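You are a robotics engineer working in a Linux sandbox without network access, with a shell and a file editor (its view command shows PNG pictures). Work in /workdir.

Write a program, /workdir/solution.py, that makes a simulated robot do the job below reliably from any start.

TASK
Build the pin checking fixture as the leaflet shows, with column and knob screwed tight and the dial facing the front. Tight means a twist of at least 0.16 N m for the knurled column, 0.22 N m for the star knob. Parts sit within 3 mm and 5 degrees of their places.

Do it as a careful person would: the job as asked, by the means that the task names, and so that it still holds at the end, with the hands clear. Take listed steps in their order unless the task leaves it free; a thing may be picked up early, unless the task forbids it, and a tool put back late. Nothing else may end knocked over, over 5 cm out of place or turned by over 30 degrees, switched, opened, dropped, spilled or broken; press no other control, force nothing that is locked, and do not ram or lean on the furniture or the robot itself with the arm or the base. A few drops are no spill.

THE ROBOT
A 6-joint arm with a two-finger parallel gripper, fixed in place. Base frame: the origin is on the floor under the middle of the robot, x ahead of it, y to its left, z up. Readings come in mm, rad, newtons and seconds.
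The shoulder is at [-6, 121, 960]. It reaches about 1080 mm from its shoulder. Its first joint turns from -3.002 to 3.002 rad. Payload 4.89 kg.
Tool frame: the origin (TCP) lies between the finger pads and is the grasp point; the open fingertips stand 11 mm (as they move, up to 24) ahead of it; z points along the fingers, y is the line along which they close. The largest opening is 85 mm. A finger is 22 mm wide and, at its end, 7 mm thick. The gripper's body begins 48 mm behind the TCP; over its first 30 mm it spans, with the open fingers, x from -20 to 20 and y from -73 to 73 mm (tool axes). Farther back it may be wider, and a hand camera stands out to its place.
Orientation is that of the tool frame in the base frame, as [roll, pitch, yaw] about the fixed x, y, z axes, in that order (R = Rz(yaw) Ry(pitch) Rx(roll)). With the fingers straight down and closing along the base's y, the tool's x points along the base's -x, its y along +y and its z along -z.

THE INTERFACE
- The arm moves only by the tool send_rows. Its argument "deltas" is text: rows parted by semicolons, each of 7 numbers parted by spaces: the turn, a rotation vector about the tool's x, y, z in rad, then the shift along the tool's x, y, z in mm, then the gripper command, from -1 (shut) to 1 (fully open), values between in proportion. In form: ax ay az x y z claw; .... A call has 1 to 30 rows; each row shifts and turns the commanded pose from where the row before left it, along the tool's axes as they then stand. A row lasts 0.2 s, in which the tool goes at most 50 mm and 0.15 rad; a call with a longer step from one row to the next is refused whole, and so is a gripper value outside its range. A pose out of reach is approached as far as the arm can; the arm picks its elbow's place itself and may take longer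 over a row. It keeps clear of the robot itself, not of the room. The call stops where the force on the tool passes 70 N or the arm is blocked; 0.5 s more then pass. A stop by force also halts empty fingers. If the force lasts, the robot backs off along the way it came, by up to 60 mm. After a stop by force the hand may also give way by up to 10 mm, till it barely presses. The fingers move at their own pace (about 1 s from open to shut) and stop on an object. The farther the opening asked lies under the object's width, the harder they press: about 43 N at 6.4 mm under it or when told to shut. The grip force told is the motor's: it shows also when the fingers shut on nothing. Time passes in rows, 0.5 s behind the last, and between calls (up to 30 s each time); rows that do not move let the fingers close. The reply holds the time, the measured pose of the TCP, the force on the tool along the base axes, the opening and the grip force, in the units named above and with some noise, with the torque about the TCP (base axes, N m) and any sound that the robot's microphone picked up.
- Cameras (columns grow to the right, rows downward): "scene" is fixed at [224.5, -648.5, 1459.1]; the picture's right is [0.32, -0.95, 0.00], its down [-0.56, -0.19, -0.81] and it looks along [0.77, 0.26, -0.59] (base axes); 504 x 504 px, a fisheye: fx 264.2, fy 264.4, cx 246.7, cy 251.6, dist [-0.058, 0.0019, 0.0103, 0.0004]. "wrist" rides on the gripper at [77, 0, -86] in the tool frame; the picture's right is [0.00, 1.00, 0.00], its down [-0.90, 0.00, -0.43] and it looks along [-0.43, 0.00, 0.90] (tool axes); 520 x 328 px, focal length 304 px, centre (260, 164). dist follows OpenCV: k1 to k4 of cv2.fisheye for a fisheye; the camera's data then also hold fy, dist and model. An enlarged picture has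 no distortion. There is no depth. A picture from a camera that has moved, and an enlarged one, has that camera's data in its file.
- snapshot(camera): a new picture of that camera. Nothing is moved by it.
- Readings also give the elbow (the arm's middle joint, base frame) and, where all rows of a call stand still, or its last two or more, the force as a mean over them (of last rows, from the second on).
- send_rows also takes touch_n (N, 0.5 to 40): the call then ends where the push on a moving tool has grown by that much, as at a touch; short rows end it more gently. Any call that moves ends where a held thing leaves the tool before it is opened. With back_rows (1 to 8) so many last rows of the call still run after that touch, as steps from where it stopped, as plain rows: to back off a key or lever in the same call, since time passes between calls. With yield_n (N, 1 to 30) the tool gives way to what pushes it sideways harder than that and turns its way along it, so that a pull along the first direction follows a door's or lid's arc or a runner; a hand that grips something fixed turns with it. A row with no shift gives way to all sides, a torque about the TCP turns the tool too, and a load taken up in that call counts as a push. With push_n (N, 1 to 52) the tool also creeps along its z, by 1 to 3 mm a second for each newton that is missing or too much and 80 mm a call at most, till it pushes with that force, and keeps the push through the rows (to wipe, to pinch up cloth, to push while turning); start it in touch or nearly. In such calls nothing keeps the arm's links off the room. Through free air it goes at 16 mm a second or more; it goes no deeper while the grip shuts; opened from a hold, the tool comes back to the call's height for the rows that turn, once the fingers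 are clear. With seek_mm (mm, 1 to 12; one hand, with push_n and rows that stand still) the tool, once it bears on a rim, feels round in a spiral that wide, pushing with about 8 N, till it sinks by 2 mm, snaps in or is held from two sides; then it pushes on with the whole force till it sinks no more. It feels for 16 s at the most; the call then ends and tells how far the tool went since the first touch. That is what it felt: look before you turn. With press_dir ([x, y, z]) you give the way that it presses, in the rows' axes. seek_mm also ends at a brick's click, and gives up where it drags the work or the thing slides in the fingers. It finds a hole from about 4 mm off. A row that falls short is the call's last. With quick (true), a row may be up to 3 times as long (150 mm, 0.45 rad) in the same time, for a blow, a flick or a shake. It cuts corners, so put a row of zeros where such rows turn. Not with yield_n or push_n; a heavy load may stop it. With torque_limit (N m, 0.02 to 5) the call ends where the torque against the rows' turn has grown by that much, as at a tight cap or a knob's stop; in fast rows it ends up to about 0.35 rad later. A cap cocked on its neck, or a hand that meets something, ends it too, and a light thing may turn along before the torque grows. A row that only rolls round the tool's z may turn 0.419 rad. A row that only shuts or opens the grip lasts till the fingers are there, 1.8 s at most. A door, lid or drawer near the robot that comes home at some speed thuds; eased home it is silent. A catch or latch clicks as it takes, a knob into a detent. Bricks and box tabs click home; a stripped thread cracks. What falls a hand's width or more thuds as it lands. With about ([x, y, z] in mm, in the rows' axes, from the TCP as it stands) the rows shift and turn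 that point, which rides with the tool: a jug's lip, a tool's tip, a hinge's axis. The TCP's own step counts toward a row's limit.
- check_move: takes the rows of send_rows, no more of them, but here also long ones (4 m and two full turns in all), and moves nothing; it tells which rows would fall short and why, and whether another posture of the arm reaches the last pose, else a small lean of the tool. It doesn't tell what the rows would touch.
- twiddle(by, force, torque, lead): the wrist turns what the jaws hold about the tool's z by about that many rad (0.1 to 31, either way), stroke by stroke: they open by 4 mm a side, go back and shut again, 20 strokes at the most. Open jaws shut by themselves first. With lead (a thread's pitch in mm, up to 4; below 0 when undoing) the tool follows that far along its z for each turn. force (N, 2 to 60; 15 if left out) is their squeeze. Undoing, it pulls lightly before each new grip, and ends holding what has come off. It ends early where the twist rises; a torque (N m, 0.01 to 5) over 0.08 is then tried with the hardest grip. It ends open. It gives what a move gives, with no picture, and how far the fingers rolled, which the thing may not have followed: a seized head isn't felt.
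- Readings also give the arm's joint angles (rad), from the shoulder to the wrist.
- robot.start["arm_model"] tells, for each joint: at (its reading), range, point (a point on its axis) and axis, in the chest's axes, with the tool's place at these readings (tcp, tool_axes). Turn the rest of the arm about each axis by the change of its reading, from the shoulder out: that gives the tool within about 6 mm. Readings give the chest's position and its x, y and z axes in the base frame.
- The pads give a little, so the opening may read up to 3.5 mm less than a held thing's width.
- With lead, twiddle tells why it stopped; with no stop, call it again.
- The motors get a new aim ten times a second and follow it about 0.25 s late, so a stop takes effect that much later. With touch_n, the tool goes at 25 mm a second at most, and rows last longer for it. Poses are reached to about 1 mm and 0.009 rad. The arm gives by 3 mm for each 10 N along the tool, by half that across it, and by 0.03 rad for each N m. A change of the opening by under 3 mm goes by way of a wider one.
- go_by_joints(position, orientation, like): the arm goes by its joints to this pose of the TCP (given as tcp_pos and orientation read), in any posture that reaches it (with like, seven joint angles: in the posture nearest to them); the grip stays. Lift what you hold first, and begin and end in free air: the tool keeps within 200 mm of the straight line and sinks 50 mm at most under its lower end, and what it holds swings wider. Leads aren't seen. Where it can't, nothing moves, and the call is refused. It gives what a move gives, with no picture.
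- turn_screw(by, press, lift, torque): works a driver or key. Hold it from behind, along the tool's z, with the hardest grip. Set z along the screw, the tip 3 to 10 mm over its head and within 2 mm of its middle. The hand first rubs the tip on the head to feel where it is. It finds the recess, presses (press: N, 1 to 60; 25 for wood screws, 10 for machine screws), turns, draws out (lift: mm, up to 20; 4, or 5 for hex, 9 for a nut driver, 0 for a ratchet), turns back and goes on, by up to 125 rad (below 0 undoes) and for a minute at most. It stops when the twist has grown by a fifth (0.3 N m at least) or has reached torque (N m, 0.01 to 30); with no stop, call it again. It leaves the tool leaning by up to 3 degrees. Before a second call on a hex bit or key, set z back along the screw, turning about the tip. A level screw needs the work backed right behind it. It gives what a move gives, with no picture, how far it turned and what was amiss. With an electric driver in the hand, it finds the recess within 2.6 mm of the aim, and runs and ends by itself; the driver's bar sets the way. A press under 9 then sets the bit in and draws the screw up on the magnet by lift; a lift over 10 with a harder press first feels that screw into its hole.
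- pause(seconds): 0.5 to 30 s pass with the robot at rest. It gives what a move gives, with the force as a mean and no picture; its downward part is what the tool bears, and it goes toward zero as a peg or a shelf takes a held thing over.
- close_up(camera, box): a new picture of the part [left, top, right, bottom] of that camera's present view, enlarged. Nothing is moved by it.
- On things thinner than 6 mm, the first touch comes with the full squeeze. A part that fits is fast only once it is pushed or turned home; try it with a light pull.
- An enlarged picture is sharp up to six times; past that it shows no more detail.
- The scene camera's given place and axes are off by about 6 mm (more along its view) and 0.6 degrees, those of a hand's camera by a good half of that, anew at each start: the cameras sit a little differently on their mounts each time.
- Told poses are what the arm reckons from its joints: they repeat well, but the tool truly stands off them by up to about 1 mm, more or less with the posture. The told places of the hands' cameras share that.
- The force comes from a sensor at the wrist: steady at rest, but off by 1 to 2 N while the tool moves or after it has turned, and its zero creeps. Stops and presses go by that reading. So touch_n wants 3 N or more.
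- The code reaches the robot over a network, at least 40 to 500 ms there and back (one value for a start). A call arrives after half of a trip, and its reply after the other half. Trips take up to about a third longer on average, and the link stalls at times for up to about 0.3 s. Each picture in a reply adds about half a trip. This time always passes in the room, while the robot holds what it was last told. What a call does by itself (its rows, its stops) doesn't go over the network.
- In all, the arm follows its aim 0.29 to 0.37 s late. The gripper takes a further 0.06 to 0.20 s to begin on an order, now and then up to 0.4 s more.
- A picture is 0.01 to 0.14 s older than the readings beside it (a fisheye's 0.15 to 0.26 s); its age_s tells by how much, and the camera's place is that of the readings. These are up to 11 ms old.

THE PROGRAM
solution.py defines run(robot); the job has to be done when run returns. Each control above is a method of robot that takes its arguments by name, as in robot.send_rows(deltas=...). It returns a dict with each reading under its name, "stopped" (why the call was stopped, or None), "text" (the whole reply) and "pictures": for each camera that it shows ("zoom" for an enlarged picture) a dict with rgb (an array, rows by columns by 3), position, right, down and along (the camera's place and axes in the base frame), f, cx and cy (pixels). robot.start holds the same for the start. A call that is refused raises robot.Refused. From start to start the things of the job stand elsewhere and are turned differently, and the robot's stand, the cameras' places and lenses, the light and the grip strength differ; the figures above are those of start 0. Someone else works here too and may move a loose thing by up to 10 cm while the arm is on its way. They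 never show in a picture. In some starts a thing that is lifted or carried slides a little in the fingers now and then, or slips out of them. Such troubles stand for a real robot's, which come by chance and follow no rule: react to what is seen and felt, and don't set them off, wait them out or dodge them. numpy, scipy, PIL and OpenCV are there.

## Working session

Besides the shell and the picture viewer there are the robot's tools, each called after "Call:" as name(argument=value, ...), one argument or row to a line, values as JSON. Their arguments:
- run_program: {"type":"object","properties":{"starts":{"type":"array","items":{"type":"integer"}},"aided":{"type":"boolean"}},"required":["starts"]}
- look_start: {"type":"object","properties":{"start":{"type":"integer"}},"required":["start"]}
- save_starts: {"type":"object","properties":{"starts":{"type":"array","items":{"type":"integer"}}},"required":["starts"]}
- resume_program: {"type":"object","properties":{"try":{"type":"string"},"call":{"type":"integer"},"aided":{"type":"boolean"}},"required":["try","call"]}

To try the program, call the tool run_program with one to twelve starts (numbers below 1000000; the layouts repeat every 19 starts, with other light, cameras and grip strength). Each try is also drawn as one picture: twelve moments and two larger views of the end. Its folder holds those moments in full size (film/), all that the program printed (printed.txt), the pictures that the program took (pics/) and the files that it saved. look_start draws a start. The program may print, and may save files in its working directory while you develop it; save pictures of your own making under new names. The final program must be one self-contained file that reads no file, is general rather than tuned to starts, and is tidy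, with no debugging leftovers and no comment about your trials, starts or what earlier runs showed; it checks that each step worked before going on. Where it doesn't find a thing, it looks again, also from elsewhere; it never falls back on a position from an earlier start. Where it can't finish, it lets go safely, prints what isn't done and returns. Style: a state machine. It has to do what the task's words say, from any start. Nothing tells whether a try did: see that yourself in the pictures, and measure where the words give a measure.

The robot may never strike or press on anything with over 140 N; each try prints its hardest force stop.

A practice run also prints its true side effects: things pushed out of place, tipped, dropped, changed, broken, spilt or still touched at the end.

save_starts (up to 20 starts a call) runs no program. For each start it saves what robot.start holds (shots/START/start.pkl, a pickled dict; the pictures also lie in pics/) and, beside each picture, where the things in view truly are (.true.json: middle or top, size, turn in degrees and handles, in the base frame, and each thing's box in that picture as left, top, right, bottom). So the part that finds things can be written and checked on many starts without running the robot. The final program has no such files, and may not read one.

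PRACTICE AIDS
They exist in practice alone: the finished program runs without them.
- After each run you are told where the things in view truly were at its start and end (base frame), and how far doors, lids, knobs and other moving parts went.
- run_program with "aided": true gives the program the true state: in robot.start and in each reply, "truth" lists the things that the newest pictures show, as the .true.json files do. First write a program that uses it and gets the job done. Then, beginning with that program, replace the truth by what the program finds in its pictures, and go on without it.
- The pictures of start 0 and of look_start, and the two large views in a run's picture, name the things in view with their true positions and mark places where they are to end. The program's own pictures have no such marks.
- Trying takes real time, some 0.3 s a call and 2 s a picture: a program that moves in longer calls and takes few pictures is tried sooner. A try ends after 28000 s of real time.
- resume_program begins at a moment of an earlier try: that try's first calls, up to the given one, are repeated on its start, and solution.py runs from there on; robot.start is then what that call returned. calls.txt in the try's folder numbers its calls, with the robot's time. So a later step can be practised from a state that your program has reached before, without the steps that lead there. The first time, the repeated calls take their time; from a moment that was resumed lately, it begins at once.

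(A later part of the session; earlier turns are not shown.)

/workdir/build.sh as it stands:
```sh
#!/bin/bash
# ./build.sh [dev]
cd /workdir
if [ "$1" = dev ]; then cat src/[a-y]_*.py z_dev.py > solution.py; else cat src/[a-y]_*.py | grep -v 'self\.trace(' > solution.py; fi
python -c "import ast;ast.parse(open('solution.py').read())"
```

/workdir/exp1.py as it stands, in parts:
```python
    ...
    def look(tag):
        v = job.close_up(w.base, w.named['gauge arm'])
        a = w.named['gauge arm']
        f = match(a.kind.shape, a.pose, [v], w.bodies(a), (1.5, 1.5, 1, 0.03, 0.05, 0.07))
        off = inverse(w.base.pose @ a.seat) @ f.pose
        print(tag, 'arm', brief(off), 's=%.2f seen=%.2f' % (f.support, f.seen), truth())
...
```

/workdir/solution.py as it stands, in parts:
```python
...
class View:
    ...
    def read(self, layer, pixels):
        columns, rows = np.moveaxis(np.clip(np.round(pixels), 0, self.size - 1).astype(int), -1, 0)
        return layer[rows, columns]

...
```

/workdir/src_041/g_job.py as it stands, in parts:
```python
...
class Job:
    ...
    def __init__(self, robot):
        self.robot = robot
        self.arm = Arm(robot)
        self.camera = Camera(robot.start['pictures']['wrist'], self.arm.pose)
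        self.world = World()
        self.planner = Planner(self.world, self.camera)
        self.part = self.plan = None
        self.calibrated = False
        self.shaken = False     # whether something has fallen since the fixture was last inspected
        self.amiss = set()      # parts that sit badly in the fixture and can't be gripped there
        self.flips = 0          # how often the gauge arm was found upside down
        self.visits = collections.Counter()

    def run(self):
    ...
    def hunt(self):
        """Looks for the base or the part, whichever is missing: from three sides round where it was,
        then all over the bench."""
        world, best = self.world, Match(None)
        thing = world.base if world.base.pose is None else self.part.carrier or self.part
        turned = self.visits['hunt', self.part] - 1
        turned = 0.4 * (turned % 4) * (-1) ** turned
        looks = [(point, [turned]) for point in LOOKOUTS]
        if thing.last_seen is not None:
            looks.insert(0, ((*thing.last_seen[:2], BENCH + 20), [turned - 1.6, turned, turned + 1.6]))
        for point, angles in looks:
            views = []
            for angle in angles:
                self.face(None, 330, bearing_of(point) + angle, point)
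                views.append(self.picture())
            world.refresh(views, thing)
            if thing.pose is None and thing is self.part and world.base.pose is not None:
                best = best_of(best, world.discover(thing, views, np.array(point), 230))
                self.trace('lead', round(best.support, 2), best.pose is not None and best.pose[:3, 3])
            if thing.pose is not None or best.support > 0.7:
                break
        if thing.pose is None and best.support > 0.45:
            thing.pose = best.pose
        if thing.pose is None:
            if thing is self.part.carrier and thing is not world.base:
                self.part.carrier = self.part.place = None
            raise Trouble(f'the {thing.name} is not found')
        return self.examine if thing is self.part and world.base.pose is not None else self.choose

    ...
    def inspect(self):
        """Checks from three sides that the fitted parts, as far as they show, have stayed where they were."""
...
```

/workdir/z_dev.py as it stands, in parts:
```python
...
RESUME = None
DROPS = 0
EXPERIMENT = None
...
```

View /workdir/pics/d.png

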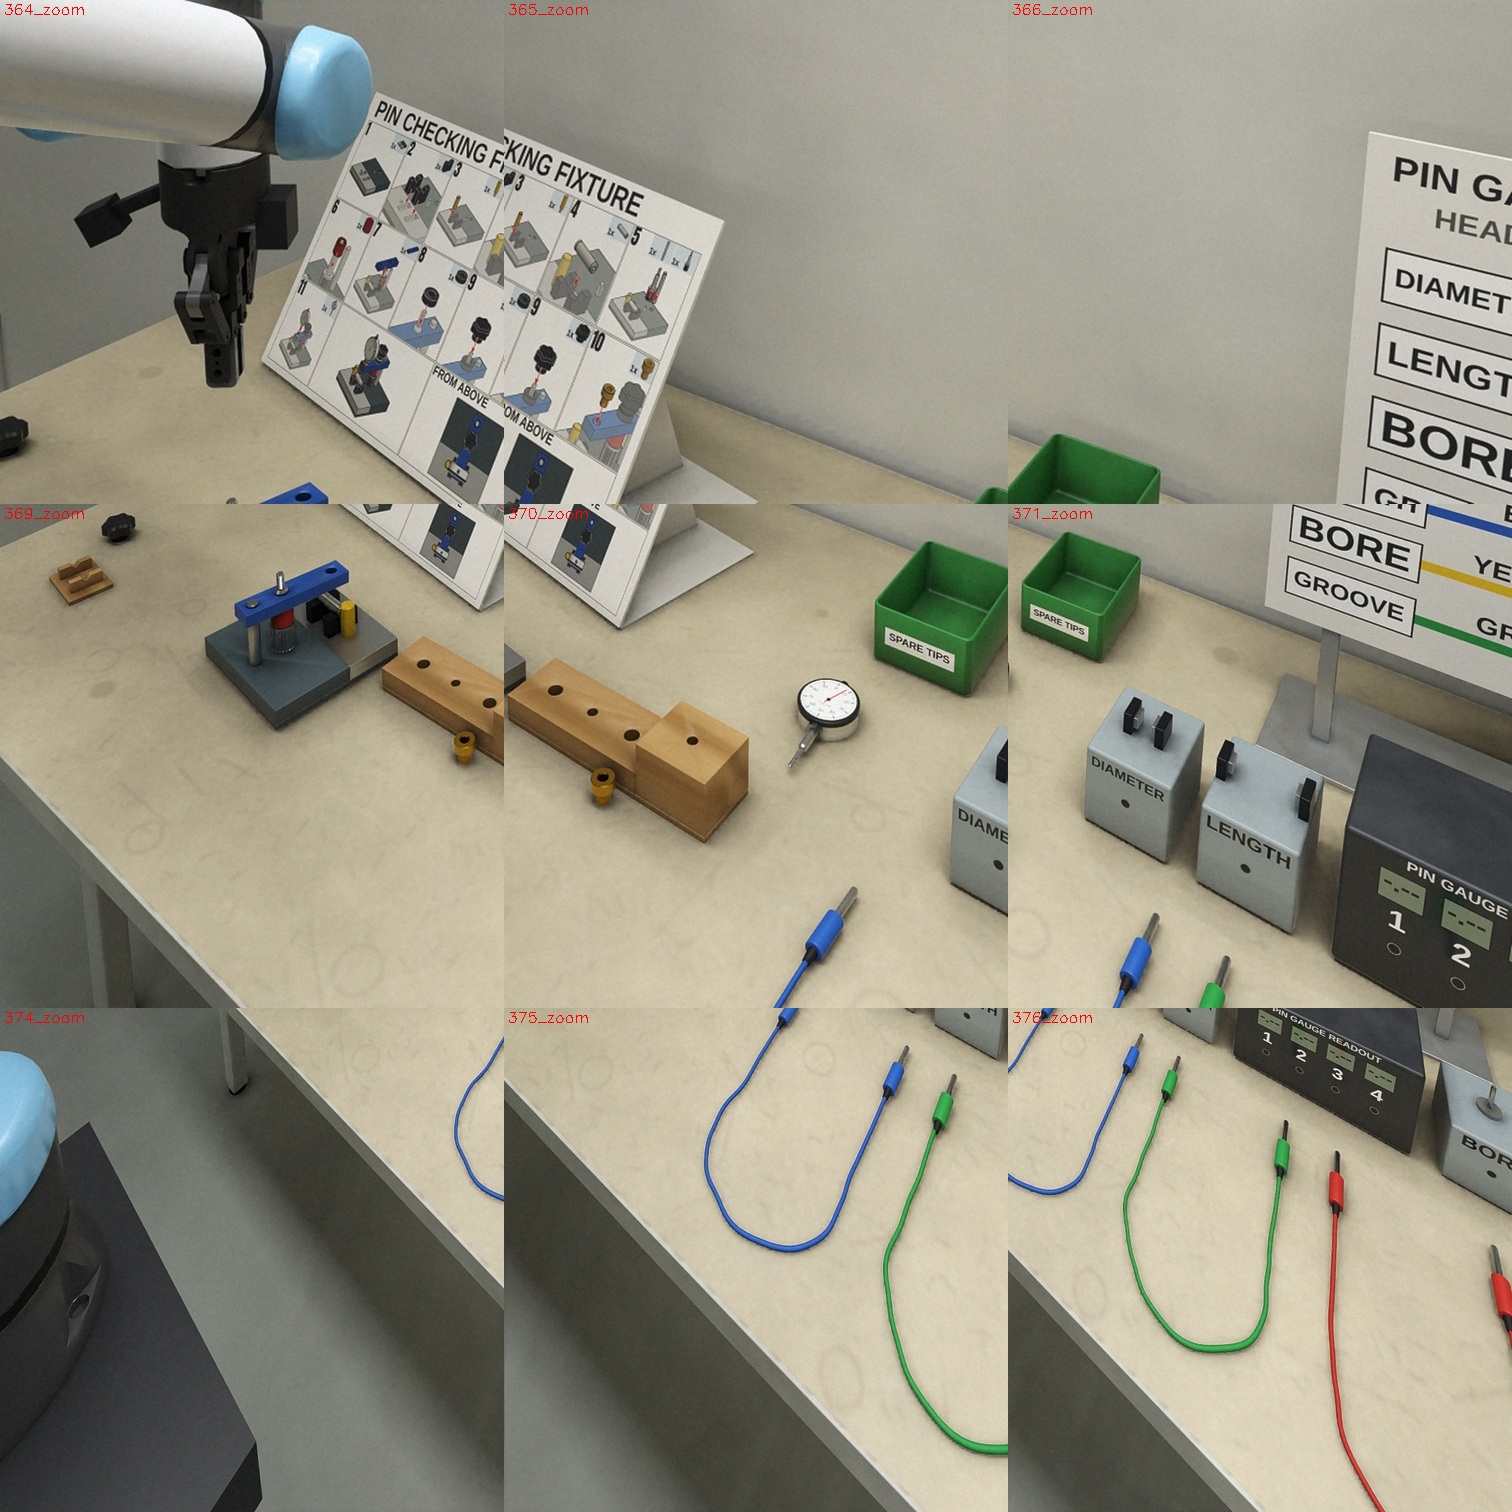

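```bash
cd /workdir && grep -n "class Thing" -A75 src/b_kinds.py src/c_vision.py src/a_geom.py | cut -d- -f3- | head -90
```

```text
src/b_kinds.py:157:class Thing:
    name: str
    kind: Kind
    seat: np.ndarray = None     # where it belongs, in the frame of the fixture's base
    host: 'Thing' = None        # the part that takes it there, if that has some play of its own
    mouth: tuple = None         # the point of the host at which it goes on or in
    carrier: object = None      # what it rides on: a holder, the base or the arm; None on the bench
    place: np.ndarray = None    # its pose on the carrier; None while that isn't known
    last_rest: np.ndarray = None    # its pose before it was picked up or went missing
    last_seen: np.ndarray = None    # the point at which it went missing
    false_leads: list = field(default_factory=list)    # points at which a close look didn't find it
    examined: bool = False      # whether it has been looked at from all round where it is

    @property
    def pose(self):
        if self.carrier is None:
            return self.place
        return None if self.carrier.pose is None else self.carrier.pose @ self.place

    @pose.setter
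    def pose(self, pose):
        self.place = pose if self.carrier is None else inverse(self.carrier.pose) @ pose

    def put(self, pose, carrier=None):
        if self.pose is not None and (self.carrier is None or isinstance(self.carrier, Thing)):
            self.last_rest = self.pose
        self.carrier, self.examined = carrier, False
        self.pose = pose

    def lose(self):
        self.last_seen = self.middle
        self.put(None)

    def dismiss(self):
        """Gives up what was taken for the thing."""
        self.false_leads.append(self.middle)
        self.last_seen = self.middle if self.last_seen is None else self.last_seen
        self.carrier = self.place = None

    def gap_to(self, other, enough):
        return other.kind.shape.gap(apply(inverse(other.pose) @ self.pose, self.kind.shape.cloud), enough)

    @property
    def body(self):
        return self.kind.shape, self.pose

    @property
    def middle(self):
        return apply(self.pose, self.kind.shape.middle)


def finger_reach(width):
    """How far the fingertips stand ahead of the TCP at an opening."""
    return np.sqrt(57.5 ** 2 - (width / 2 - 5.5) ** 2) - 33


@functools.lru_cache(maxsize=None)
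def hand(width):
    """The gripper at a whole number of mm of opening, in the tool frame: its fingers, their links and its body."""
    y, z = width / 2, finger_reach(width)
    fingers, links = [], []
    for s in (-1, 1):
        fingers += [box(22, 7.5, z - 38, z, y=s * (y + 3.75)), box(16, 14.5, z - 34, z - 6, y=s * (y + 7.25))]
        links += [prism(28, [(s * y, z - 33), (s * (y + 15), z - 31), (s * (y + 33), z - 40), (s * y, z - 50)]),
                  prism(40, [(s * y, z - 42), (s * (y + 33), z - 42), (s * 70, z - 90), (s * 66, -95), (s * 8, -80)])]
    body = [box(40, 60, -80, -48), cylinder(40, -200, -78), box(22, 24, -120, -76, -47), box(38, 28, -116, -76, 83)]
    return Shape(fingers), Shape(links), Shape(body)
```

```bash
cd /workdir && python - <<'E'
from ed import sub
import inspect,ed
print(inspect.getsource(ed.sub))
E
python - <<'E'
p='/workdir/src/g_job.py'
s=open(p).read()
old='''        """Looks for the base or the part, whichever is missing: from three sides round where it was,
        then all over the bench."""'''
new='''        """Looks for the base or the part, whichever is missing: from three sides round where it was, then all over
        the bench. After a false lead, the places that have been searched least for it go first."""'''
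assert s.count(old)==1; s=s.replace(old,new)
old='''        for point, angles in looks:
            views = []
'''
new='''        looks.sort(key=lambda look: self.searched[thing, look[0]] // len(look[1]))
        for point, angles in looks:
            self.searched[thing, point] += 1
            views = []
'''
assert s.count(old)==1; s=s.replace(old,new)
old='''        self.visits = collections.Counter()
'''
new='''        self.visits = collections.Counter()     # by state and part
        self.searched = collections.Counter()   # by thing and place
'''
assert s.count(old)==1; s=s.replace(old,new)
open(p,'w').write(s)
E
./build.sh; diff solution.py final_041.py; sed -n 155,157p src/b_kinds.py; awk 'length>124' solution.py | wc -l
```

```text
def sub(f,a,b):
    f='/workdir/'+(f if '.' in f else 'src/'+[x for x in __import__("os").listdir("/workdir/src") if x.startswith(f+"_")][0])
    s=open(f).read(); assert s.count(a)==1,(f,a,s.count(a)); open(f,'w').write(s.replace(a,b))

1629,1630c1629
<         self.visits = collections.Counter()     # by state and part
<         self.searched = collections.Counter()   # by thing and place
---
>         self.visits = collections.Counter()
1879,1880c1878,1879
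<         """Looks for the base or the part, whichever is missing: from three sides round where it was, then all over
<         the bench. After a false lead, the places that have been searched least for it go first."""
---
>         """Looks for the base or the part, whichever is missing: from three sides round where it was,
>         then all over the bench."""
1888d1886
<         looks.sort(key=lambda look: self.searched[thing, look[0]] // len(look[1]))
1890d1887
<             self.searched[thing, point] += 1

@dataclass(eq=False)
class Thing:
0
```

```bash
cd /workdir && ./build.sh dev && sed -i 's/^DROPS = 0/DROPS = 3/' solution.py && grep -n "^DROPS" solution.py && cat ev.py | head -60
```

```text
2223:DROPS = 3
"""python ev.py RUN..: last true poses (aided logs) against the seats"""
import pickle,sys,math,numpy as np
SE={'end stop':(-32.5,-38,776),'reference pin':(0,-38,785.3),'knurled column':(0,20,807.5),'guide rod':(0,52,790.5),'height sleeve':(0,20,804),'gauge arm':(0,6.8,821),'thick washer':(0,20,832.5),'star knob':(0,20,849.7),'brass bush':(0,-38,826.5),'dial gauge':(0,-38,848.5)}
for run in sys.argv[1:]:
    L=pickle.load(open(f'/workdir/runs/{run}/log.pkl','rb')); last={}; vees=[]
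    for l in L:
        T=l[2].get('truth') or []
        for t in T: last[t['name']]=t
        v=[t for t in T if t['name']=='vee block']
        if len(v)==2: vees=v
    b=last['fixture base']; a=math.radians(b['yaw']); R=np.array([[math.cos(a),math.sin(a)],[-math.sin(a),math.cos(a)]]); out=[]
    for t in vees+[last[n] for n in SE if n in last]:
        p=np.r_[R@(np.array(t['centre'][:2])-b['centre'][:2]),t['centre'][2]]
        s=SE.get(t['name']) or (math.copysign(17,p[0]),-38,771); d=np.linalg.norm(p-s)
        tilt=min(t['tilt'],180-t['tilt']) if t['name'].split()[-1] in('rod','sleeve','washer','arm') else abs(t['tilt']-90) if 'pin' in t['name'] else t['tilt']
        dy=(t['yaw']-b['yaw']+180)%360-180
        yaw=abs(dy) if t['name'] in('gauge arm','dial gauge') else min(abs(dy),180-abs(dy)) if 'vee' in t['name'] else 0
        if d>1.8 or max(tilt,yaw)>=2: out.append('%s d%.1f t%d y%d%s'%(t['name'].split()[-1],d,tilt,yaw,' BAD' if d>3 or math.hypot(tilt,yaw)>5 else ''))
    print(run,'FAIL' if any('BAD' in o for o in out) else 'ok  ','; '.join(out)[:150],'|',open(f'/workdir/runs/{run}/trace.txt').read().strip().split('\n')[-1][:60])
```

Call:
run_program(
  starts=[300,301,302,303,304,305,306,307],
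  aided=true,
)

```text
start 300: the program ran to its end; ended at 1485 s after 584 calls; force stops 0; side effects: none; picture: runs/047_start300/film.png
truly, at the start (base frame, mm): fixture base middle [612.0, 266.0, 759.0], turned 82.0 degrees; vee block middle [611.0, 545.0, 753.0], turned 123.0 degrees; vee block middle [643.0, 399.0, 753.0], turned -28.0 degrees; reference pin middle [535.0, 582.0, 763.0], turned -8.0 degrees; end stop middle [554.0, 46.0, 764.0], turned 174.0 degrees; guide rod middle [660.0, 130.0, 788.0], turned -90.0 degrees; height sleeve middle [478.0, 414.0, 750.0], turned -120.0 degrees; gauge arm middle [463.0, 59.0, 747.0], turned -66.0 degrees; thick washer middle [449.0, 496.0, 744.0], turned -180.0 degrees; brass bush middle [615.0, 32.0, 751.0], turned -16.0 degrees; dial gauge middle [781.0, -72.0, 750.0], turned -84.0 degrees; knurled column middle [543.0, 511.0, 783.0], turned 96.0 degrees; star knob middle [613.0, 637.0, 752.0], turned 99.0 degrees; pin cradle middle [535.0, 582.0, 750.0], turned -98.0 degrees
truly, at the end (base frame, mm): fixture base middle [612.0, 265.0, 759.0], turned 82.0 degrees; vee block middle [651.0, 278.0, 771.0], turned 83.0 degrees; vee block middle [647.0, 244.0, 771.0], turned -97.0 degrees; reference pin middle [649.0, 261.0, 785.0], turned 173.0 degrees; end stop middle [645.0, 228.0, 776.0], turned 145.0 degrees; guide rod middle [560.0, 272.0, 790.0], turned 143.0 degrees; height sleeve middle [592.0, 268.0, 804.0], turned -37.0 degrees; gauge arm middle [605.0, 266.0, 821.0], turned 82.0 degrees; thick washer middle [592.0, 268.0, 833.0], turned 35.0 degrees; brass bush middle [649.0, 260.0, 826.0], turned 82.0 degrees; dial gauge middle [649.0, 260.0, 848.0], turned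 82.0 degrees; knurled column middle [592.0, 268.0, 808.0], turned 164.0 degrees; star knob middle [592.0, 268.0, 850.0], turned 114.0 degrees; parts block middle [660.0, 50.0, 767.0], turned -90.0 degrees; leaflet middle [910.0, 349.0, 873.0], turned -100.0 degrees

start 301: the program ran to its end; ended at 1472 s after 604 calls; force stops 0; side effects: none; picture: runs/047_start301/film.png
truly, at the start (base frame, mm): fixture base middle [638.0, 240.0, 759.0], turned -1.0 degrees; vee block middle [884.0, 189.0, 753.0], turned 177.0 degrees; vee block middle [625.0, 548.0, 753.0], turned -93.0 degrees; reference pin middle [710.0, 495.0, 763.0], turned 25.0 degrees; end stop middle [794.0, 302.0, 764.0], turned -75.0 degrees; guide rod middle [792.0, 76.0, 788.0], turned -95.0 degrees; height sleeve middle [605.0, 441.0, 750.0], turned -12.0 degrees; gauge arm middle [668.0, -105.0, 747.0], turned 108.0 degrees; thick washer middle [834.0, 616.0, 744.0], turned -131.0 degrees; brass bush middle [857.0, 105.0, 751.0], turned 98.0 degrees; dial gauge middle [775.0, 214.0, 750.0], turned 123.0 degrees; knurled column middle [791.0, 401.0, 783.0], turned 70.0 degrees; star knob middle [848.0, 495.0, 752.0], turned 81.0 degrees; pin cradle middle [710.0, 495.0, 750.0], turned -65.0 degrees
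truly, at the end (base frame, mm): fixture base middle [638.0, 240.0, 759.0], turned -1.0 degrees; vee block middle [655.0, 202.0, 771.0], turned 179.0 degrees; vee block middle [620.0, 203.0, 771.0], turned 179.0 degrees; reference pin middle [638.0, 203.0, 785.0], turned -91.0 degrees; end stop middle [605.0, 203.0, 776.0], turned -44.0 degrees; guide rod middle [638.0, 292.0, 790.0], turned 1.0 degrees; height sleeve middle [638.0, 260.0, 804.0], turned 96.0 degrees; gauge arm middle [638.0, 247.0, 821.0], turned -1.0 degrees; thick washer middle [638.0, 260.0, 833.0], turned -80.0 degrees; brass bush middle [637.0, 203.0, 826.0], turned 96.0 degrees; dial gauge middle [637.0, 203.0, 848.0], turned -1.0 degrees; knurled column middle [638.0, 260.0, 808.0], turned 95.0 degrees; star knob middle [638.0, 260.0, 850.0], turned 33.0 degrees; parts block middle [785.0, -4.0, 767.0], turned -95.0 degrees; pin cradle middle [710.0, 495.0, 750.0], turned -65.0 degrees

start 302: the program ran to its end; ended at 1534 s after 603 calls; force stops 0; side effects: none; picture: runs/047_start302/film.png
truly, at the start (base frame, mm): fixture base middle [570.0, 344.0, 759.0], turned -101.0 degrees; vee block middle [644.0, 498.0, 753.0], turned -107.0 degrees; vee block middle [406.0, 492.0, 753.0], turned 97.0 degrees; reference pin middle [452.0, 580.0, 763.0], turned -15.0 degrees; end stop middle [683.0, 405.0, 764.0], turned 0.0 degrees; guide rod middle [619.0, 155.0, 788.0], turned -78.0 degrees; height sleeve middle [347.0, 473.0, 750.0], turned -139.0 degrees; gauge arm middle [412.0, -27.0, 747.0], turned 38.0 degrees; thick washer middle [353.0, 628.0, 744.0], turned -107.0 degrees; brass bush middle [351.0, 210.0, 751.0], turned -74.0 degrees; dial gauge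 middle [467.0, 101.0, 750.0], turned 46.0 degrees; knurled column middle [544.0, 487.0, 783.0], turned 59.0 degrees; star knob middle [550.0, 554.0, 752.0], turned -51.0 degrees; pin cradle middle [452.0, 580.0, 750.0], turned -105.0 degrees
truly, at the end (base frame, mm): fixture base middle [570.0, 344.0, 759.0], turned -101.0 degrees; vee block middle [529.0, 335.0, 771.0], turned -101.0 degrees; vee block middle [536.0, 368.0, 771.0], turned -101.0 degrees; reference pin middle [533.0, 351.0, 786.0], turned -11.0 degrees; end stop middle [539.0, 383.0, 776.0], turned -25.0 degrees; guide rod middle [621.0, 335.0, 790.0], turned -85.0 degrees; height sleeve middle [590.0, 341.0, 804.0], turned 121.0 degrees; gauge arm middle [549.0, 247.0, 747.0], turned -109.0 degrees; thick washer middle [353.0, 628.0, 744.0], turned -107.0 degrees; brass bush middle [351.0, 210.0, 751.0], turned -74.0 degrees; dial gauge middle [467.0, 101.0, 750.0], turned 46.0 degrees; knurled column middle [590.0, 341.0, 808.0], turned -38.0 degrees; star knob middle [550.0, 554.0, 752.0], turned -51.0 degrees; parts block middle [636.0, 77.0, 767.0], turned -78.0 degrees; leaflet middle [862.0, 268.0, 873.0], turned -103.0 degrees

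start 303: the program ran to its end; ended at 1421 s after 589 calls; force stops 0; side effects: none; picture: runs/047_start303/film.png
truly, at the start (base frame, mm): fixture base middle [464.0, 191.0, 759.0], turned -106.0 degrees; vee block middle [616.0, 240.0, 753.0], turned -96.0 degrees; vee block middle [641.0, 550.0, 753.0], turned 16.0 degrees; reference pin middle [372.0, 575.0, 763.0], turned -13.0 degrees; end stop middle [677.0, 304.0, 764.0], turned -50.0 degrees; guide rod middle [642.0, 78.0, 788.0], turned -91.0 degrees; height sleeve middle [435.0, 655.0, 750.0], turned -58.0 degrees; gauge arm middle [467.0, 2.0, 747.0], turned 69.0 degrees; thick washer middle [686.0, 419.0, 744.0], turned 48.0 degrees; brass bush middle [453.0, 72.0, 751.0], turned -70.0 degrees; dial gauge middle [647.0, 158.0, 750.0], turned 75.0 degrees; knurled column middle [601.0, 420.0, 783.0], turned -21.0 degrees; star knob middle [479.0, 440.0, 752.0], turned -87.0 degrees; parts block middle [640.0, -2.0, 767.0], turned -91.0 degrees
truly, at the end (base frame, mm): fixture base middle [464.0, 191.0, 759.0], turned -106.0 degrees; vee block middle [432.0, 218.0, 771.0], turned -107.0 degrees; vee block middle [423.0, 185.0, 771.0], turned -107.0 degrees; reference pin middle [427.0, 202.0, 785.0], turned -17.0 degrees; end stop middle [437.0, 233.0, 776.0], turned -155.0 degrees; guide rod middle [514.0, 176.0, 790.0], turned 82.0 degrees; gauge arm middle [470.0, 189.0, 821.0], turned -106.0 degrees; thick washer middle [483.0, 185.0, 833.0], turned 159.0 degrees; brass bush middle [428.0, 202.0, 826.0], turned 49.0 degrees; dial gauge middle [428.0, 202.0, 848.0], turned -106.0 degrees; knurled column middle [483.0, 185.0, 808.0], turned -127.0 degrees;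 star knob middle [483.0, 185.0, 850.0], turned 107.0 degrees; parts block middle [640.0, -2.0, 767.0], turned -91.0 degrees

start 304: the program ran to its end; ended at 1701 s after 641 calls; force stops 0; side effects: none; picture: runs/047_start304/film.png
truly, at the start (base frame, mm): fixture base middle [707.0, 178.0, 759.0], turned -88.0 degrees; vee block middle [586.0, 514.0, 753.0], turned 164.0 degrees; vee block middle [643.0, 294.0, 753.0], turned -108.0 degrees; reference pin middle [522.0, 421.0, 763.0], turned 13.0 degrees; end stop middle [673.0, 61.0, 764.0], turned -103.0 degrees; guide rod middle [716.0, 40.0, 788.0], turned -81.0 degrees; height sleeve middle [612.0, 345.0, 750.0], turned -26.0 degrees; gauge arm middle [506.0, -152.0, 747.0], turned 65.0 degrees; thick washer middle [725.0, 544.0, 744.0], turned 150.0 degrees; brass bush middle [808.0, -108.0, 751.0], turned 8.0 degrees; dial gauge middle [626.0, -115.0, 750.0], turned 160.0 degrees; knurled column middle [765.0, 332.0, 783.0], turned 46.0 degrees; star knob middle [661.0, 556.0, 752.0], turned 60.0 degrees; parts block middle [728.0, -39.0, 767.0], turned -81.0 degrees; blue lead middle [536.0, -345.0, 743.0]; blue plug middle [675.0, -277.0, 747.0], turned -90.0 degrees
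truly, at the end (base frame, mm): fixture base middle [707.0, 178.0, 759.0], turned -88.0 degrees; vee block middle [668.0, 194.0, 771.0], turned 92.0 degrees; vee block middle [669.0, 160.0, 771.0], turned -88.0 degrees; reference pin middle [669.0, 177.0, 785.0], turned -178.0 degrees; end stop middle [668.0, 209.0, 776.0], turned -69.0 degrees; guide rod middle [759.0, 180.0, 790.0], turned 3.0 degrees; height sleeve middle [727.0, 179.0, 804.0], turned -113.0 degrees; gauge arm middle [714.0, 179.0, 821.0], turned -88.0 degrees; thick washer middle [727.0, 179.0, 833.0], turned 107.0 degrees; brass bush middle [669.0, 177.0, 826.0], turned 54.0 degrees; dial gauge middle [669.0, 177.0, 848.0], turned -88.0 degrees; knurled column middle [727.0, 179.0, 808.0], turned 151.0 degrees; star knob middle [727.0, 179.0, 850.0], turned 127.0 degrees; parts block middle [728.0, -39.0, 767.0], turned -81.0 degrees; leaflet middle [965.0, 315.0, 873.0], turned -100.0 degrees; pin cradle middle [524.0, 422.0, 750.0], turned -78.0 degrees

start 305: the program ran to its end; ended at 1736 s after 675 calls; force stops 0; side effects: fx stop was dropped, not set down; fx rod was dropped, not set down; fx column was dropped, not set down; picture: runs/047_start305/film.png
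truly, at the start (base frame, mm): fixture base middle [725.0, 133.0, 759.0], turned -164.0 degrees; vee block middle [469.0, 206.0, 753.0], turned -7.0 degrees; vee block middle [632.0, 531.0, 753.0], turned 95.0 degrees; guide rod middle [722.0, -21.0, 788.0], turned -67.0 degrees; height sleeve middle [637.0, 253.0, 750.0], turned -170.0 degrees; gauge arm middle [589.0, -165.0, 747.0], turned -115.0 degrees; thick washer middle [673.0, 353.0, 744.0], turned 152.0 degrees; brass bush middle [518.0, 34.0, 751.0], turned -5.0 degrees; dial gauge middle [581.0, 8.0, 750.0], turned -8.0 degrees; knurled column middle [688.0, 300.0, 783.0], turned 56.0 degrees; star knob middle [773.0, 394.0, 752.0], turned 69.0 degrees; blue lead middle [536.0, -395.0, 743.0]; blue plug middle [675.0, -327.0, 747.0], turned -90.0 degrees; parts block middle [754.0, -94.0, 767.0], turned -67.0 degrees; blue plug middle [675.0, -463.0, 747.0], turned -90.0 degrees
truly, at the end (base frame, mm): fixture base middle [725.0, 133.0, 759.0], turned -164.0 degrees; vee block middle [699.0, 165.0, 771.0], turned -165.0 degrees; vee block middle [731.0, 174.0, 771.0], turned -165.0 degrees; reference pin middle [714.0, 170.0, 785.0], turned 105.0 degrees; end stop middle [746.0, 179.0, 776.0], turned -8.0 degrees; guide rod middle [739.0, 83.0, 790.0], turned 100.0 degrees; gauge arm middle [727.0, 127.0, 821.0], turned -165.0 degrees; thick washer middle [730.0, 114.0, 833.0], turned 30.0 degrees; brass bush middle [716.0, 170.0, 826.0], turned -168.0 degrees; dial gauge middle [716.0, 170.0, 848.0], turned -165.0 degrees; knurled column middle [730.0, 114.0, 808.0], turned 67.0 degrees; star knob middle [730.0, 114.0, 850.0], turned -129.0 degrees; leaflet middle [975.0, 103.0, 873.0], turned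 -97.0 degrees; parts block middle [754.0, -94.0, 767.0], turned -67.0 degrees

start 306: the program ran to its end; ended at 1529 s after 598 calls; force stops 0; side effects: none; picture: runs/047_start306/film.png
truly, at the start (base frame, mm): fixture base middle [831.0, 247.0, 759.0], turned -5.0 degrees; vee block middle [688.0, 331.0, 753.0], turned -173.0 degrees; vee block middle [832.0, 421.0, 753.0], turned 158.0 degrees; reference pin middle [569.0, 625.0, 763.0], turned -8.0 degrees; end stop middle [609.0, 235.0, 764.0], turned -89.0 degrees; guide rod middle [815.0, 93.0, 788.0], turned -67.0 degrees; height sleeve middle [752.0, 415.0, 750.0], turned 24.0 degrees; gauge arm middle [712.0, 180.0, 747.0], turned 9.0 degrees; brass bush middle [690.0, 28.0, 751.0], turned 62.0 degrees; dial gauge middle [587.0, -22.0, 750.0], turned -13.0 degrees; knurled column middle [699.0, 461.0, 783.0], turned -49.0 degrees; star knob middle [739.0, 556.0, 752.0], turned -82.0 degrees; pin cradle middle [569.0, 625.0, 750.0], turned -98.0 degrees
truly, at the end (base frame, mm): fixture base middle [831.0, 247.0, 759.0], turned -5.0 degrees; vee block middle [845.0, 207.0, 771.0], turned 175.0 degrees; vee block middle [811.0, 210.0, 771.0], turned -5.0 degrees; reference pin middle [828.0, 209.0, 785.0], turned 85.0 degrees; end stop middle [796.0, 212.0, 776.0], turned -89.0 degrees; guide rod middle [836.0, 299.0, 790.0], turned -4.0 degrees; height sleeve middle [833.0, 267.0, 804.0], turned 9.0 degrees; gauge arm middle [832.0, 254.0, 821.0], turned -5.0 degrees; thick washer middle [833.0, 267.0, 833.0], turned -95.0 degrees; brass bush middle [828.0, 209.0, 826.0], turned 79.0 degrees; dial gauge middle [828.0, 209.0, 848.0], turned -5.0 degrees;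 knurled column middle [833.0, 267.0, 808.0], turned -53.0 degrees; star knob middle [833.0, 267.0, 850.0], turned -146.0 degrees; leaflet middle [1086.0, 263.0, 873.0], turned -90.0 degrees; parts block middle [847.0, 19.0, 767.0], turned -67.0 degrees

start 307: the program ran to its end; ended at 1393 s after 569 calls; force stops 0; side effects: none; picture: runs/047_start307/film.png
truly, at the start (base frame, mm): fixture base middle [566.0, 22.0, 759.0], turned 30.0 degrees; vee block middle [702.0, 440.0, 753.0], turned 53.0 degrees; vee block middle [531.0, 463.0, 753.0], turned 93.0 degrees; reference pin middle [516.0, 554.0, 763.0], turned -27.0 degrees; end stop middle [754.0, 280.0, 764.0], turned 42.0 degrees; height sleeve middle [651.0, 389.0, 750.0], turned -34.0 degrees; gauge arm middle [884.0, -51.0, 747.0], turned -171.0 degrees; thick washer middle [827.0, 637.0, 744.0], turned 164.0 degrees; brass bush middle [449.0, 157.0, 751.0], turned 153.0 degrees; dial gauge middle [629.0, 280.0, 750.0], turned 33.0 degrees; knurled column middle [663.0, 494.0, 783.0], turned 32.0 degrees; star knob middle [660.0, 576.0, 752.0], turned -54.0 degrees; blue lead middle [536.0, -295.0, 743.0]; blue plug middle [675.0, -227.0, 747.0], turned -90.0 degrees; parts block middle [721.0, 8.0, 767.0], turned -91.0 degrees; blue plug middle [675.0, -363.0, 747.0], turned -90.0 degrees
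truly, at the end (base frame, mm): fixture base middle [566.0, 22.0, 759.0], turned 30.0 degrees; vee block middle [571.0, -19.0, 771.0], turned 30.0 degrees; vee block middle [600.0, -2.0, 771.0], turned 30.0 degrees; reference pin middle [585.0, -11.0, 785.0], turned -60.0 degrees; end stop middle [557.0, -27.0, 776.0], turned -52.0 degrees; gauge arm middle [563.0, 27.0, 821.0], turned 30.0 degrees; thick washer middle [556.0, 39.0, 833.0], turned 41.0 degrees; brass bush middle [585.0, -12.0, 826.0], turned 125.0 degrees; dial gauge middle [585.0, -12.0, 848.0], turned 30.0 degrees; star knob middle [556.0, 39.0, 850.0], turned -56.0 degrees; parts block middle [721.0, 8.0, 767.0], turned -91.0 degrees; blue lead middle [536.0, -295.0, 743.0]
```

```bash
cd /workdir && ./build.sh && for d in runs/047_*; do echo == $d; grep -v "^   \|^>>" $d/trace.txt | cut -c1-170; done
```

```text
== runs/047_start300
INJECTED DROP left vee block row 5 of 15 [650. 328. 957.] base [612. 265. 759.]
left vee block, carry: dropped
INJECTED DROP end stop row 2 of 13 [571.  69. 976.] base [612. 265. 759.]
end stop, carry: dropped
knurled column: twisted with 0.34 N m
INJECTED DROP thick washer row 9 of 12 [592. 268. 907.] base [612. 266. 759.]
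thick washer, carry: dropped
star knob: twisted with 0.30 N m
The fixture is built.
== runs/047_start301
INJECTED DROP knurled column row 6 of 12 [665. 282. 961.] base [638. 240. 759.]
knurled column, carry: dropped
knurled column: twisted with 0.35 N m
INJECTED DROP height sleeve row 6 of 10 [637. 260. 945.] base [637. 240. 759.]
height sleeve, carry: dropped
gauge arm, grip: the fingers shut to 0 mm, not to 28 mm
INJECTED DROP thick washer row 7 of 19 [693. -38. 946.] base [637. 240. 759.]
thick washer, carry: dropped
star knob: twisted with 0.32 N m
The fixture is built.
== runs/047_start302
INJECTED DROP left vee block row 6 of 11 [535. 367. 954.] base [570. 344. 759.]
left vee block, carry: dropped
left vee block, aim: it is not where it was seen
left vee block, examine: it is not where it was seen
INJECTED DROP right vee block row 2 of 12 [627. 469. 956.] base [570. 344. 759.]
right vee block, carry: dropped
knurled column: twisted with 0.36 N m
INJECTED DROP gauge arm row 27 of 35 [578. 291. 984.] base [570. 344. 759.]
gauge arm, carry: dropped
gauge arm, prepare: there is no way to grip it
gauge arm, prepare: there is no way to grip it
gauge arm, prepare: there is no way to grip it
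gauge arm, prepare: there is no way to grip it
gauge arm, prepare: there is no way to grip it
gauge arm, prepare: there is no way to grip it
gauge arm, prepare: there is no way to grip it
gauge arm, prepare: there is no way to grip it
gauge arm, prepare: there is no way to grip it
Not done: gauge arm, thick washer, star knob, brass bush, dial gauge
== runs/047_start303
knurled column: twisted with 0.36 N m
INJECTED DROP guide rod row 7 of 19 [585. 130. 995.] base [464. 191. 759.]
guide rod, carry: dropped
INJECTED DROP thick washer row 9 of 19 [579. 276. 945.] base [464. 191. 759.]
thick washer, carry: dropped
star knob: twisted with 0.29 N m
INJECTED DROP dial gauge row 0 of 24 [445. 389. 895.] base [464. 191. 759.]
dial gauge, carry: dropped
The fixture is built.
== runs/047_start304
INJECTED DROP reference pin row 0 of 14 [521. 421. 915.] base [707. 178. 759.]
reference pin, carry: dropped
INJECTED DROP knurled column row 8 of 17 [744. 232. 961.] base [707. 178. 759.]
knurled column, carry: dropped
knurled column: twisted with 0.36 N m
INJECTED DROP star knob row 15 of 17 [727. 179. 913.] base [707. 178. 759.]
star knob, carry: dropped
star knob: twisted with 0.30 N m
dial gauge, lift: it has slipped out of the fingers
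The fixture is built.
== runs/047_start305
left vee block, carry: it has slipped out of the fingers
INJECTED DROP end stop row 21 of 29 [718. 187. 974.] base [725. 133. 759.]
end stop, carry: dropped
INJECTED DROP knurled column row 7 of 28 [704. 250. 961.] base [725. 133. 759.]
knurled column, carry: dropped
knurled column: twisted with 0.38 N m
INJECTED DROP guide rod row 4 of 9 [739.  83. 995.] base [725. 133. 759.]
guide rod, carry: dropped
height sleeve, grip: the fingers shut to 0 mm, not to 24 mm
star knob: twisted with 0.29 N m
The fixture is built.
== runs/047_start306
reference pin, carry: the arm did not get there (stopped in row 8: the held thing left the tool; the commanded pose is now the measured one)
knurled column: twisted with 0.38 N m
INJECTED DROP height sleeve row 3 of 14 [772. 384. 946.] base [831. 247. 759.]
height sleeve, carry: dropped
star knob: twisted with 0.29 N m
INJECTED DROP brass bush row 3 of 13 [734.  74. 953.] base [831. 247. 759.]
brass bush, carry: dropped
INJECTED DROP dial gauge row 2 of 25 [595.   4. 964.] base [831. 247. 758.]
dial gauge, carry: dropped
The fixture is built.
== runs/047_start307
INJECTED DROP end stop row 0 of 20 [755. 279. 938.] base [566.  22. 759.]
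end stop, carry: dropped
knurled column: twisted with 0.42 N m
INJECTED DROP gauge arm row 22 of 29 [592.  22. 981.] base [566.  22. 759.]
gauge arm, carry: dropped
INJECTED DROP thick washer row 20 of 28 [567. -11. 946.] base [566.  21. 759.]
thick washer, carry: dropped
star knob: twisted with 0.28 N m
The fixture is built.
```

```bash
cd /workdir && python ev.py $(cd runs; ls -d 047_*); grep -n "" runs/047_start305/trace.txt | sed -n 1,60p | cut -c1-200; echo; grep -n "INJECTED DROP gauge" -A45 runs/047_start302/trace.txt | cut -c1-200
```

```text
047_start300 ok    | The fixture is built.
047_start301 ok    | The fixture is built.
047_start302 FAIL arm d124.1 t0 y8 BAD; washer d383.0 t0 y0 BAD; knob d238.4 t0 y0 BAD; bush d242.2 t0 y0 BAD; gauge d276.8 t90 y147 BAD | Not done: gauge arm, thick washer, star knob, brass bush, di
047_start303 ok    | The fixture is built.
047_start304 ok    | The fixture is built.
047_start305 ok    | The fixture is built.
047_start306 ok    | The fixture is built.
047_start307 ok    | The fixture is built.
1:>> survey  call 0 t=0
2:>> calibrate  call 19 t=20
3:   calibration 0.9852202534675598 [ 1.62  1.96 -4.11  0.02  0.02 -0.04]
4:   leaflet [977.09 101.92 -96.69] [[975.0, 103.0, 873.0]]
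5:>> choose  call 31 t=49
6:>> locate left vee block call 31 t=49
7:>> prepare left vee block call 33 t=85
8:   plan left vee block FIT w 12 open 28 lean pick 0 tips [ 0. -0. 11.] goal [-17. -38.  18.   0.   0.   0.]
9:>> aim left vee block call 33 t=85
10:   aim s=0.95 seen=1.00 [ 0.01  0.31  0.44  0.    0.   -1.14]
11:>> grip left vee block call 37 t=92
12:   grip off [-0.49 -0.53 -0.54 -0.05  0.28 -0.18] F [-0.03  0.41  0.58] w 11.9  
13:   load s=0.81 seen=0.56 [-0.04 -0.29  0.13  0.05  0.01 -0.07]
14:>> lift left vee block call 42 t=103
15:>> carry left vee block call 43 t=106
16:   base s=0.96 seen=0.72 [ 724.9   133.03  740.   -164.53]
17:left vee block, carry: it has slipped out of the fingers
18:>> recover left vee block call 46 t=115
19:>> choose left vee block call 49 t=123
20:>> hunt left vee block call 49 t=123
21:   lead 0.97 [735.28 177.45 770.  ]
22:>> examine left vee block call 55 t=137
23:   examine 0.88 [724. 170. 770.] tilt 90 TRUE d=0.3 tilt 90
24:>> choose left vee block call 62 t=159
25:>> inspect left vee block call 62 t=159
26:   base s=0.91 seen=0.97 [ 724.78  132.93  739.68 -164.46]
27:>> choose left vee block call 69 t=186
28:>> prepare left vee block call 69 t=186
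29:   plan left vee block MOVE w 36 open 52 lean pick 52 tips [-4.8  0.  11.6] goal [ 525. -285.  740.    0.    0.   45.]
30:>> aim left vee block call 69 t=186
31:   aim s=0.94 seen=1.00 [-0.06 -0.14  0.17 -0.    0.   -0.13]
32:>> grip left vee block call 73 t=197
33:   grip off [ 0.39 -0.16  0.03 -0.24  0.07  0.05] F [ 0.29 -0.96  0.02] w 36.0  
34:   load s=0.99 seen=0.86 [-0.12 -0.16 -0.01 -0.11  0.19  0.3 ]
35:>> lift left vee block call 78 t=207
36:>> set_down left vee block call 79 t=210
37:   load s=1.00 seen=0.86 [-0.05 -0.16  0.03 -0.14  0.21  0.31]
38:   load s=1.00 seen=0.86 [-0.01 -0.16 -0.03 -0.14  0.24  0.31] diff 0.3
39:   set down off [ 0.65  0.35  0.41  0.26 -0.16  0.15] F [-0.1  0.3 -0.2] w 36.0 stopped in row 14: touch 
40:>> choose left vee block call 87 t=231
41:>> locate left vee block call 87 t=231
42:>> prepare left vee block call 89 t=237
43:   plan left vee block FIT w 12 open 28 lean pick 0 tips [ 0. -0. 11.] goal [-17. -38.  18.   0.   0.   0.]
44:>> aim left vee block call 89 t=237
45:   aim s=0.88 seen=1.00 [-0.35  0.24  0.03 -0.    0.   -1.26]
46:>> grip left vee block call 93 t=246
47:   grip off [ 0.45 -0.35  0.17 -0.02 -0.15  0.07] F [0.1  0.3  0.92] w 11.9  
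48:   load s=0.86 seen=0.55 [-0.61 -0.19  0.06  0.02  0.   -0.05]
49:>> lift left vee block call 98 t=256
50:>> carry left vee block call 99 t=259
51:   base s=0.97 seen=0.73 [ 724.67  133.45  739.73 -164.37]
52:   load s=0.92 seen=0.55 [-0.23 -0.17  0.01  0.06 -0.01 -0.03]
53:   load s=0.96 seen=0.54 [-0.6  -0.16  0.14  0.09 -1.72 -0.03] diff 0.3
54:   base s=0.98 seen=0.54 [ 725.06  133.25  739.74 -164.61]
55:>> seat left vee block call 104 t=268
56:   hover off [-0.18  0.26  8.01  0.05  0.    0.04] F [-5.1  4.4 -2. ] w 11.9  
57:   touch off [-0.28  0.06  0.51  0.05  0.    0.04] F [0.9 0.6 0.7] w 11.9 stopped in row 14: touch 
58:   load s=0.92 seen=0.42 [-0.18 -0.1  -0.02  0.02 -0.02 -0.02]
59:   load s=0.94 seen=0.38 [-1.93 -0.15  0.67  0.01 -5.78 -0.03] diff 0.7
60:>> release left vee block call 108 t=276

297:INJECTED DROP gauge arm row 27 of 35 [578. 291. 984.] base [570. 344. 759.]
298-gauge arm, carry: dropped
299->> recover gauge arm call 437 t=1062
300->> choose gauge arm call 439 t=1065
301->> hunt gauge arm call 439 t=1065
302->> examine gauge arm call 445 t=1080
303-   examine 0.97 [549. 247. 747.] tilt 0 TRUE d=0.4 tilt 0
304->> choose gauge arm call 452 t=1099
305->> inspect gauge arm call 452 t=1099
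306-   base s=0.88 seen=1.00 [ 570.32  343.94  740.03 -100.28]
307-   inspect s=0.97 seen=0.55 [-0.17 -0.08 -0.07 -0.01 -0.01 -0.09] left vee block
308-   inspect s=0.99 seen=0.57 [-0.1  -0.07 -0.19 -0.01  0.01 -0.04] right vee block
309-   inspect s=0.98 seen=1.00 [ 0.16  0.1  -0.12  0.02 -0.07  0.  ] end stop
310-   inspect s=0.74 seen=1.00 [ 0.03  0.16 -0.31 -0.    0.01 -0.09] reference pin
311-   inspect s=0.80 seen=0.88 [ 0.01 -0.1   0.04 -0.04  0.1   0.  ] knurled column
312-   inspect s=0.82 seen=0.76 [ 0.04 -0.21  0.05  0.    0.06 -0.  ] guide rod
313-   inspect s=0.93 seen=0.81 [ 0.05  0.08 -0.03  0.03  0.05  0.  ] height sleeve
314->> choose gauge arm call 459 t=1118
315->> prepare gauge arm call 459 t=1118
316-gauge arm, prepare: there is no way to grip it
317->> recover gauge arm call 459 t=1118
318->> choose gauge arm call 461 t=1126
319->> hunt gauge arm call 461 t=1126
320->> examine gauge arm call 468 t=1142
321-   examine 0.97 [549. 247. 747.] tilt 0 TRUE d=0.5 tilt 0
322->> choose gauge arm call 474 t=1162
323->> prepare gauge arm call 474 t=1162
324-gauge arm, prepare: there is no way to grip it
325->> recover gauge arm call 474 t=1162
326->> choose gauge arm call 477 t=1173
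327->> hunt gauge arm call 477 t=1173
328->> examine gauge arm call 483 t=1187
329-   examine 0.97 [549. 247. 747.] tilt 0 TRUE d=0.4 tilt 0
330->> choose gauge arm call 490 t=1209
331->> prepare gauge arm call 490 t=1209
332-gauge arm, prepare: there is no way to grip it
333->> recover gauge arm call 490 t=1209
334->> choose gauge arm call 493 t=1220
335->> hunt gauge arm call 493 t=1220
336-   lead 0.6 [ 537.46 -294.77  776.18]
337->> examine gauge arm call 498 t=1235
338-   examine 0.97 [549. 247. 747.] tilt 0 TRUE d=0.5 tilt 0
339->> choose gauge arm call 504 t=1248
340->> prepare gauge arm call 504 t=1248
341-gauge arm, prepare: there is no way to grip it
342->> recover gauge arm call 504 t=1248
```

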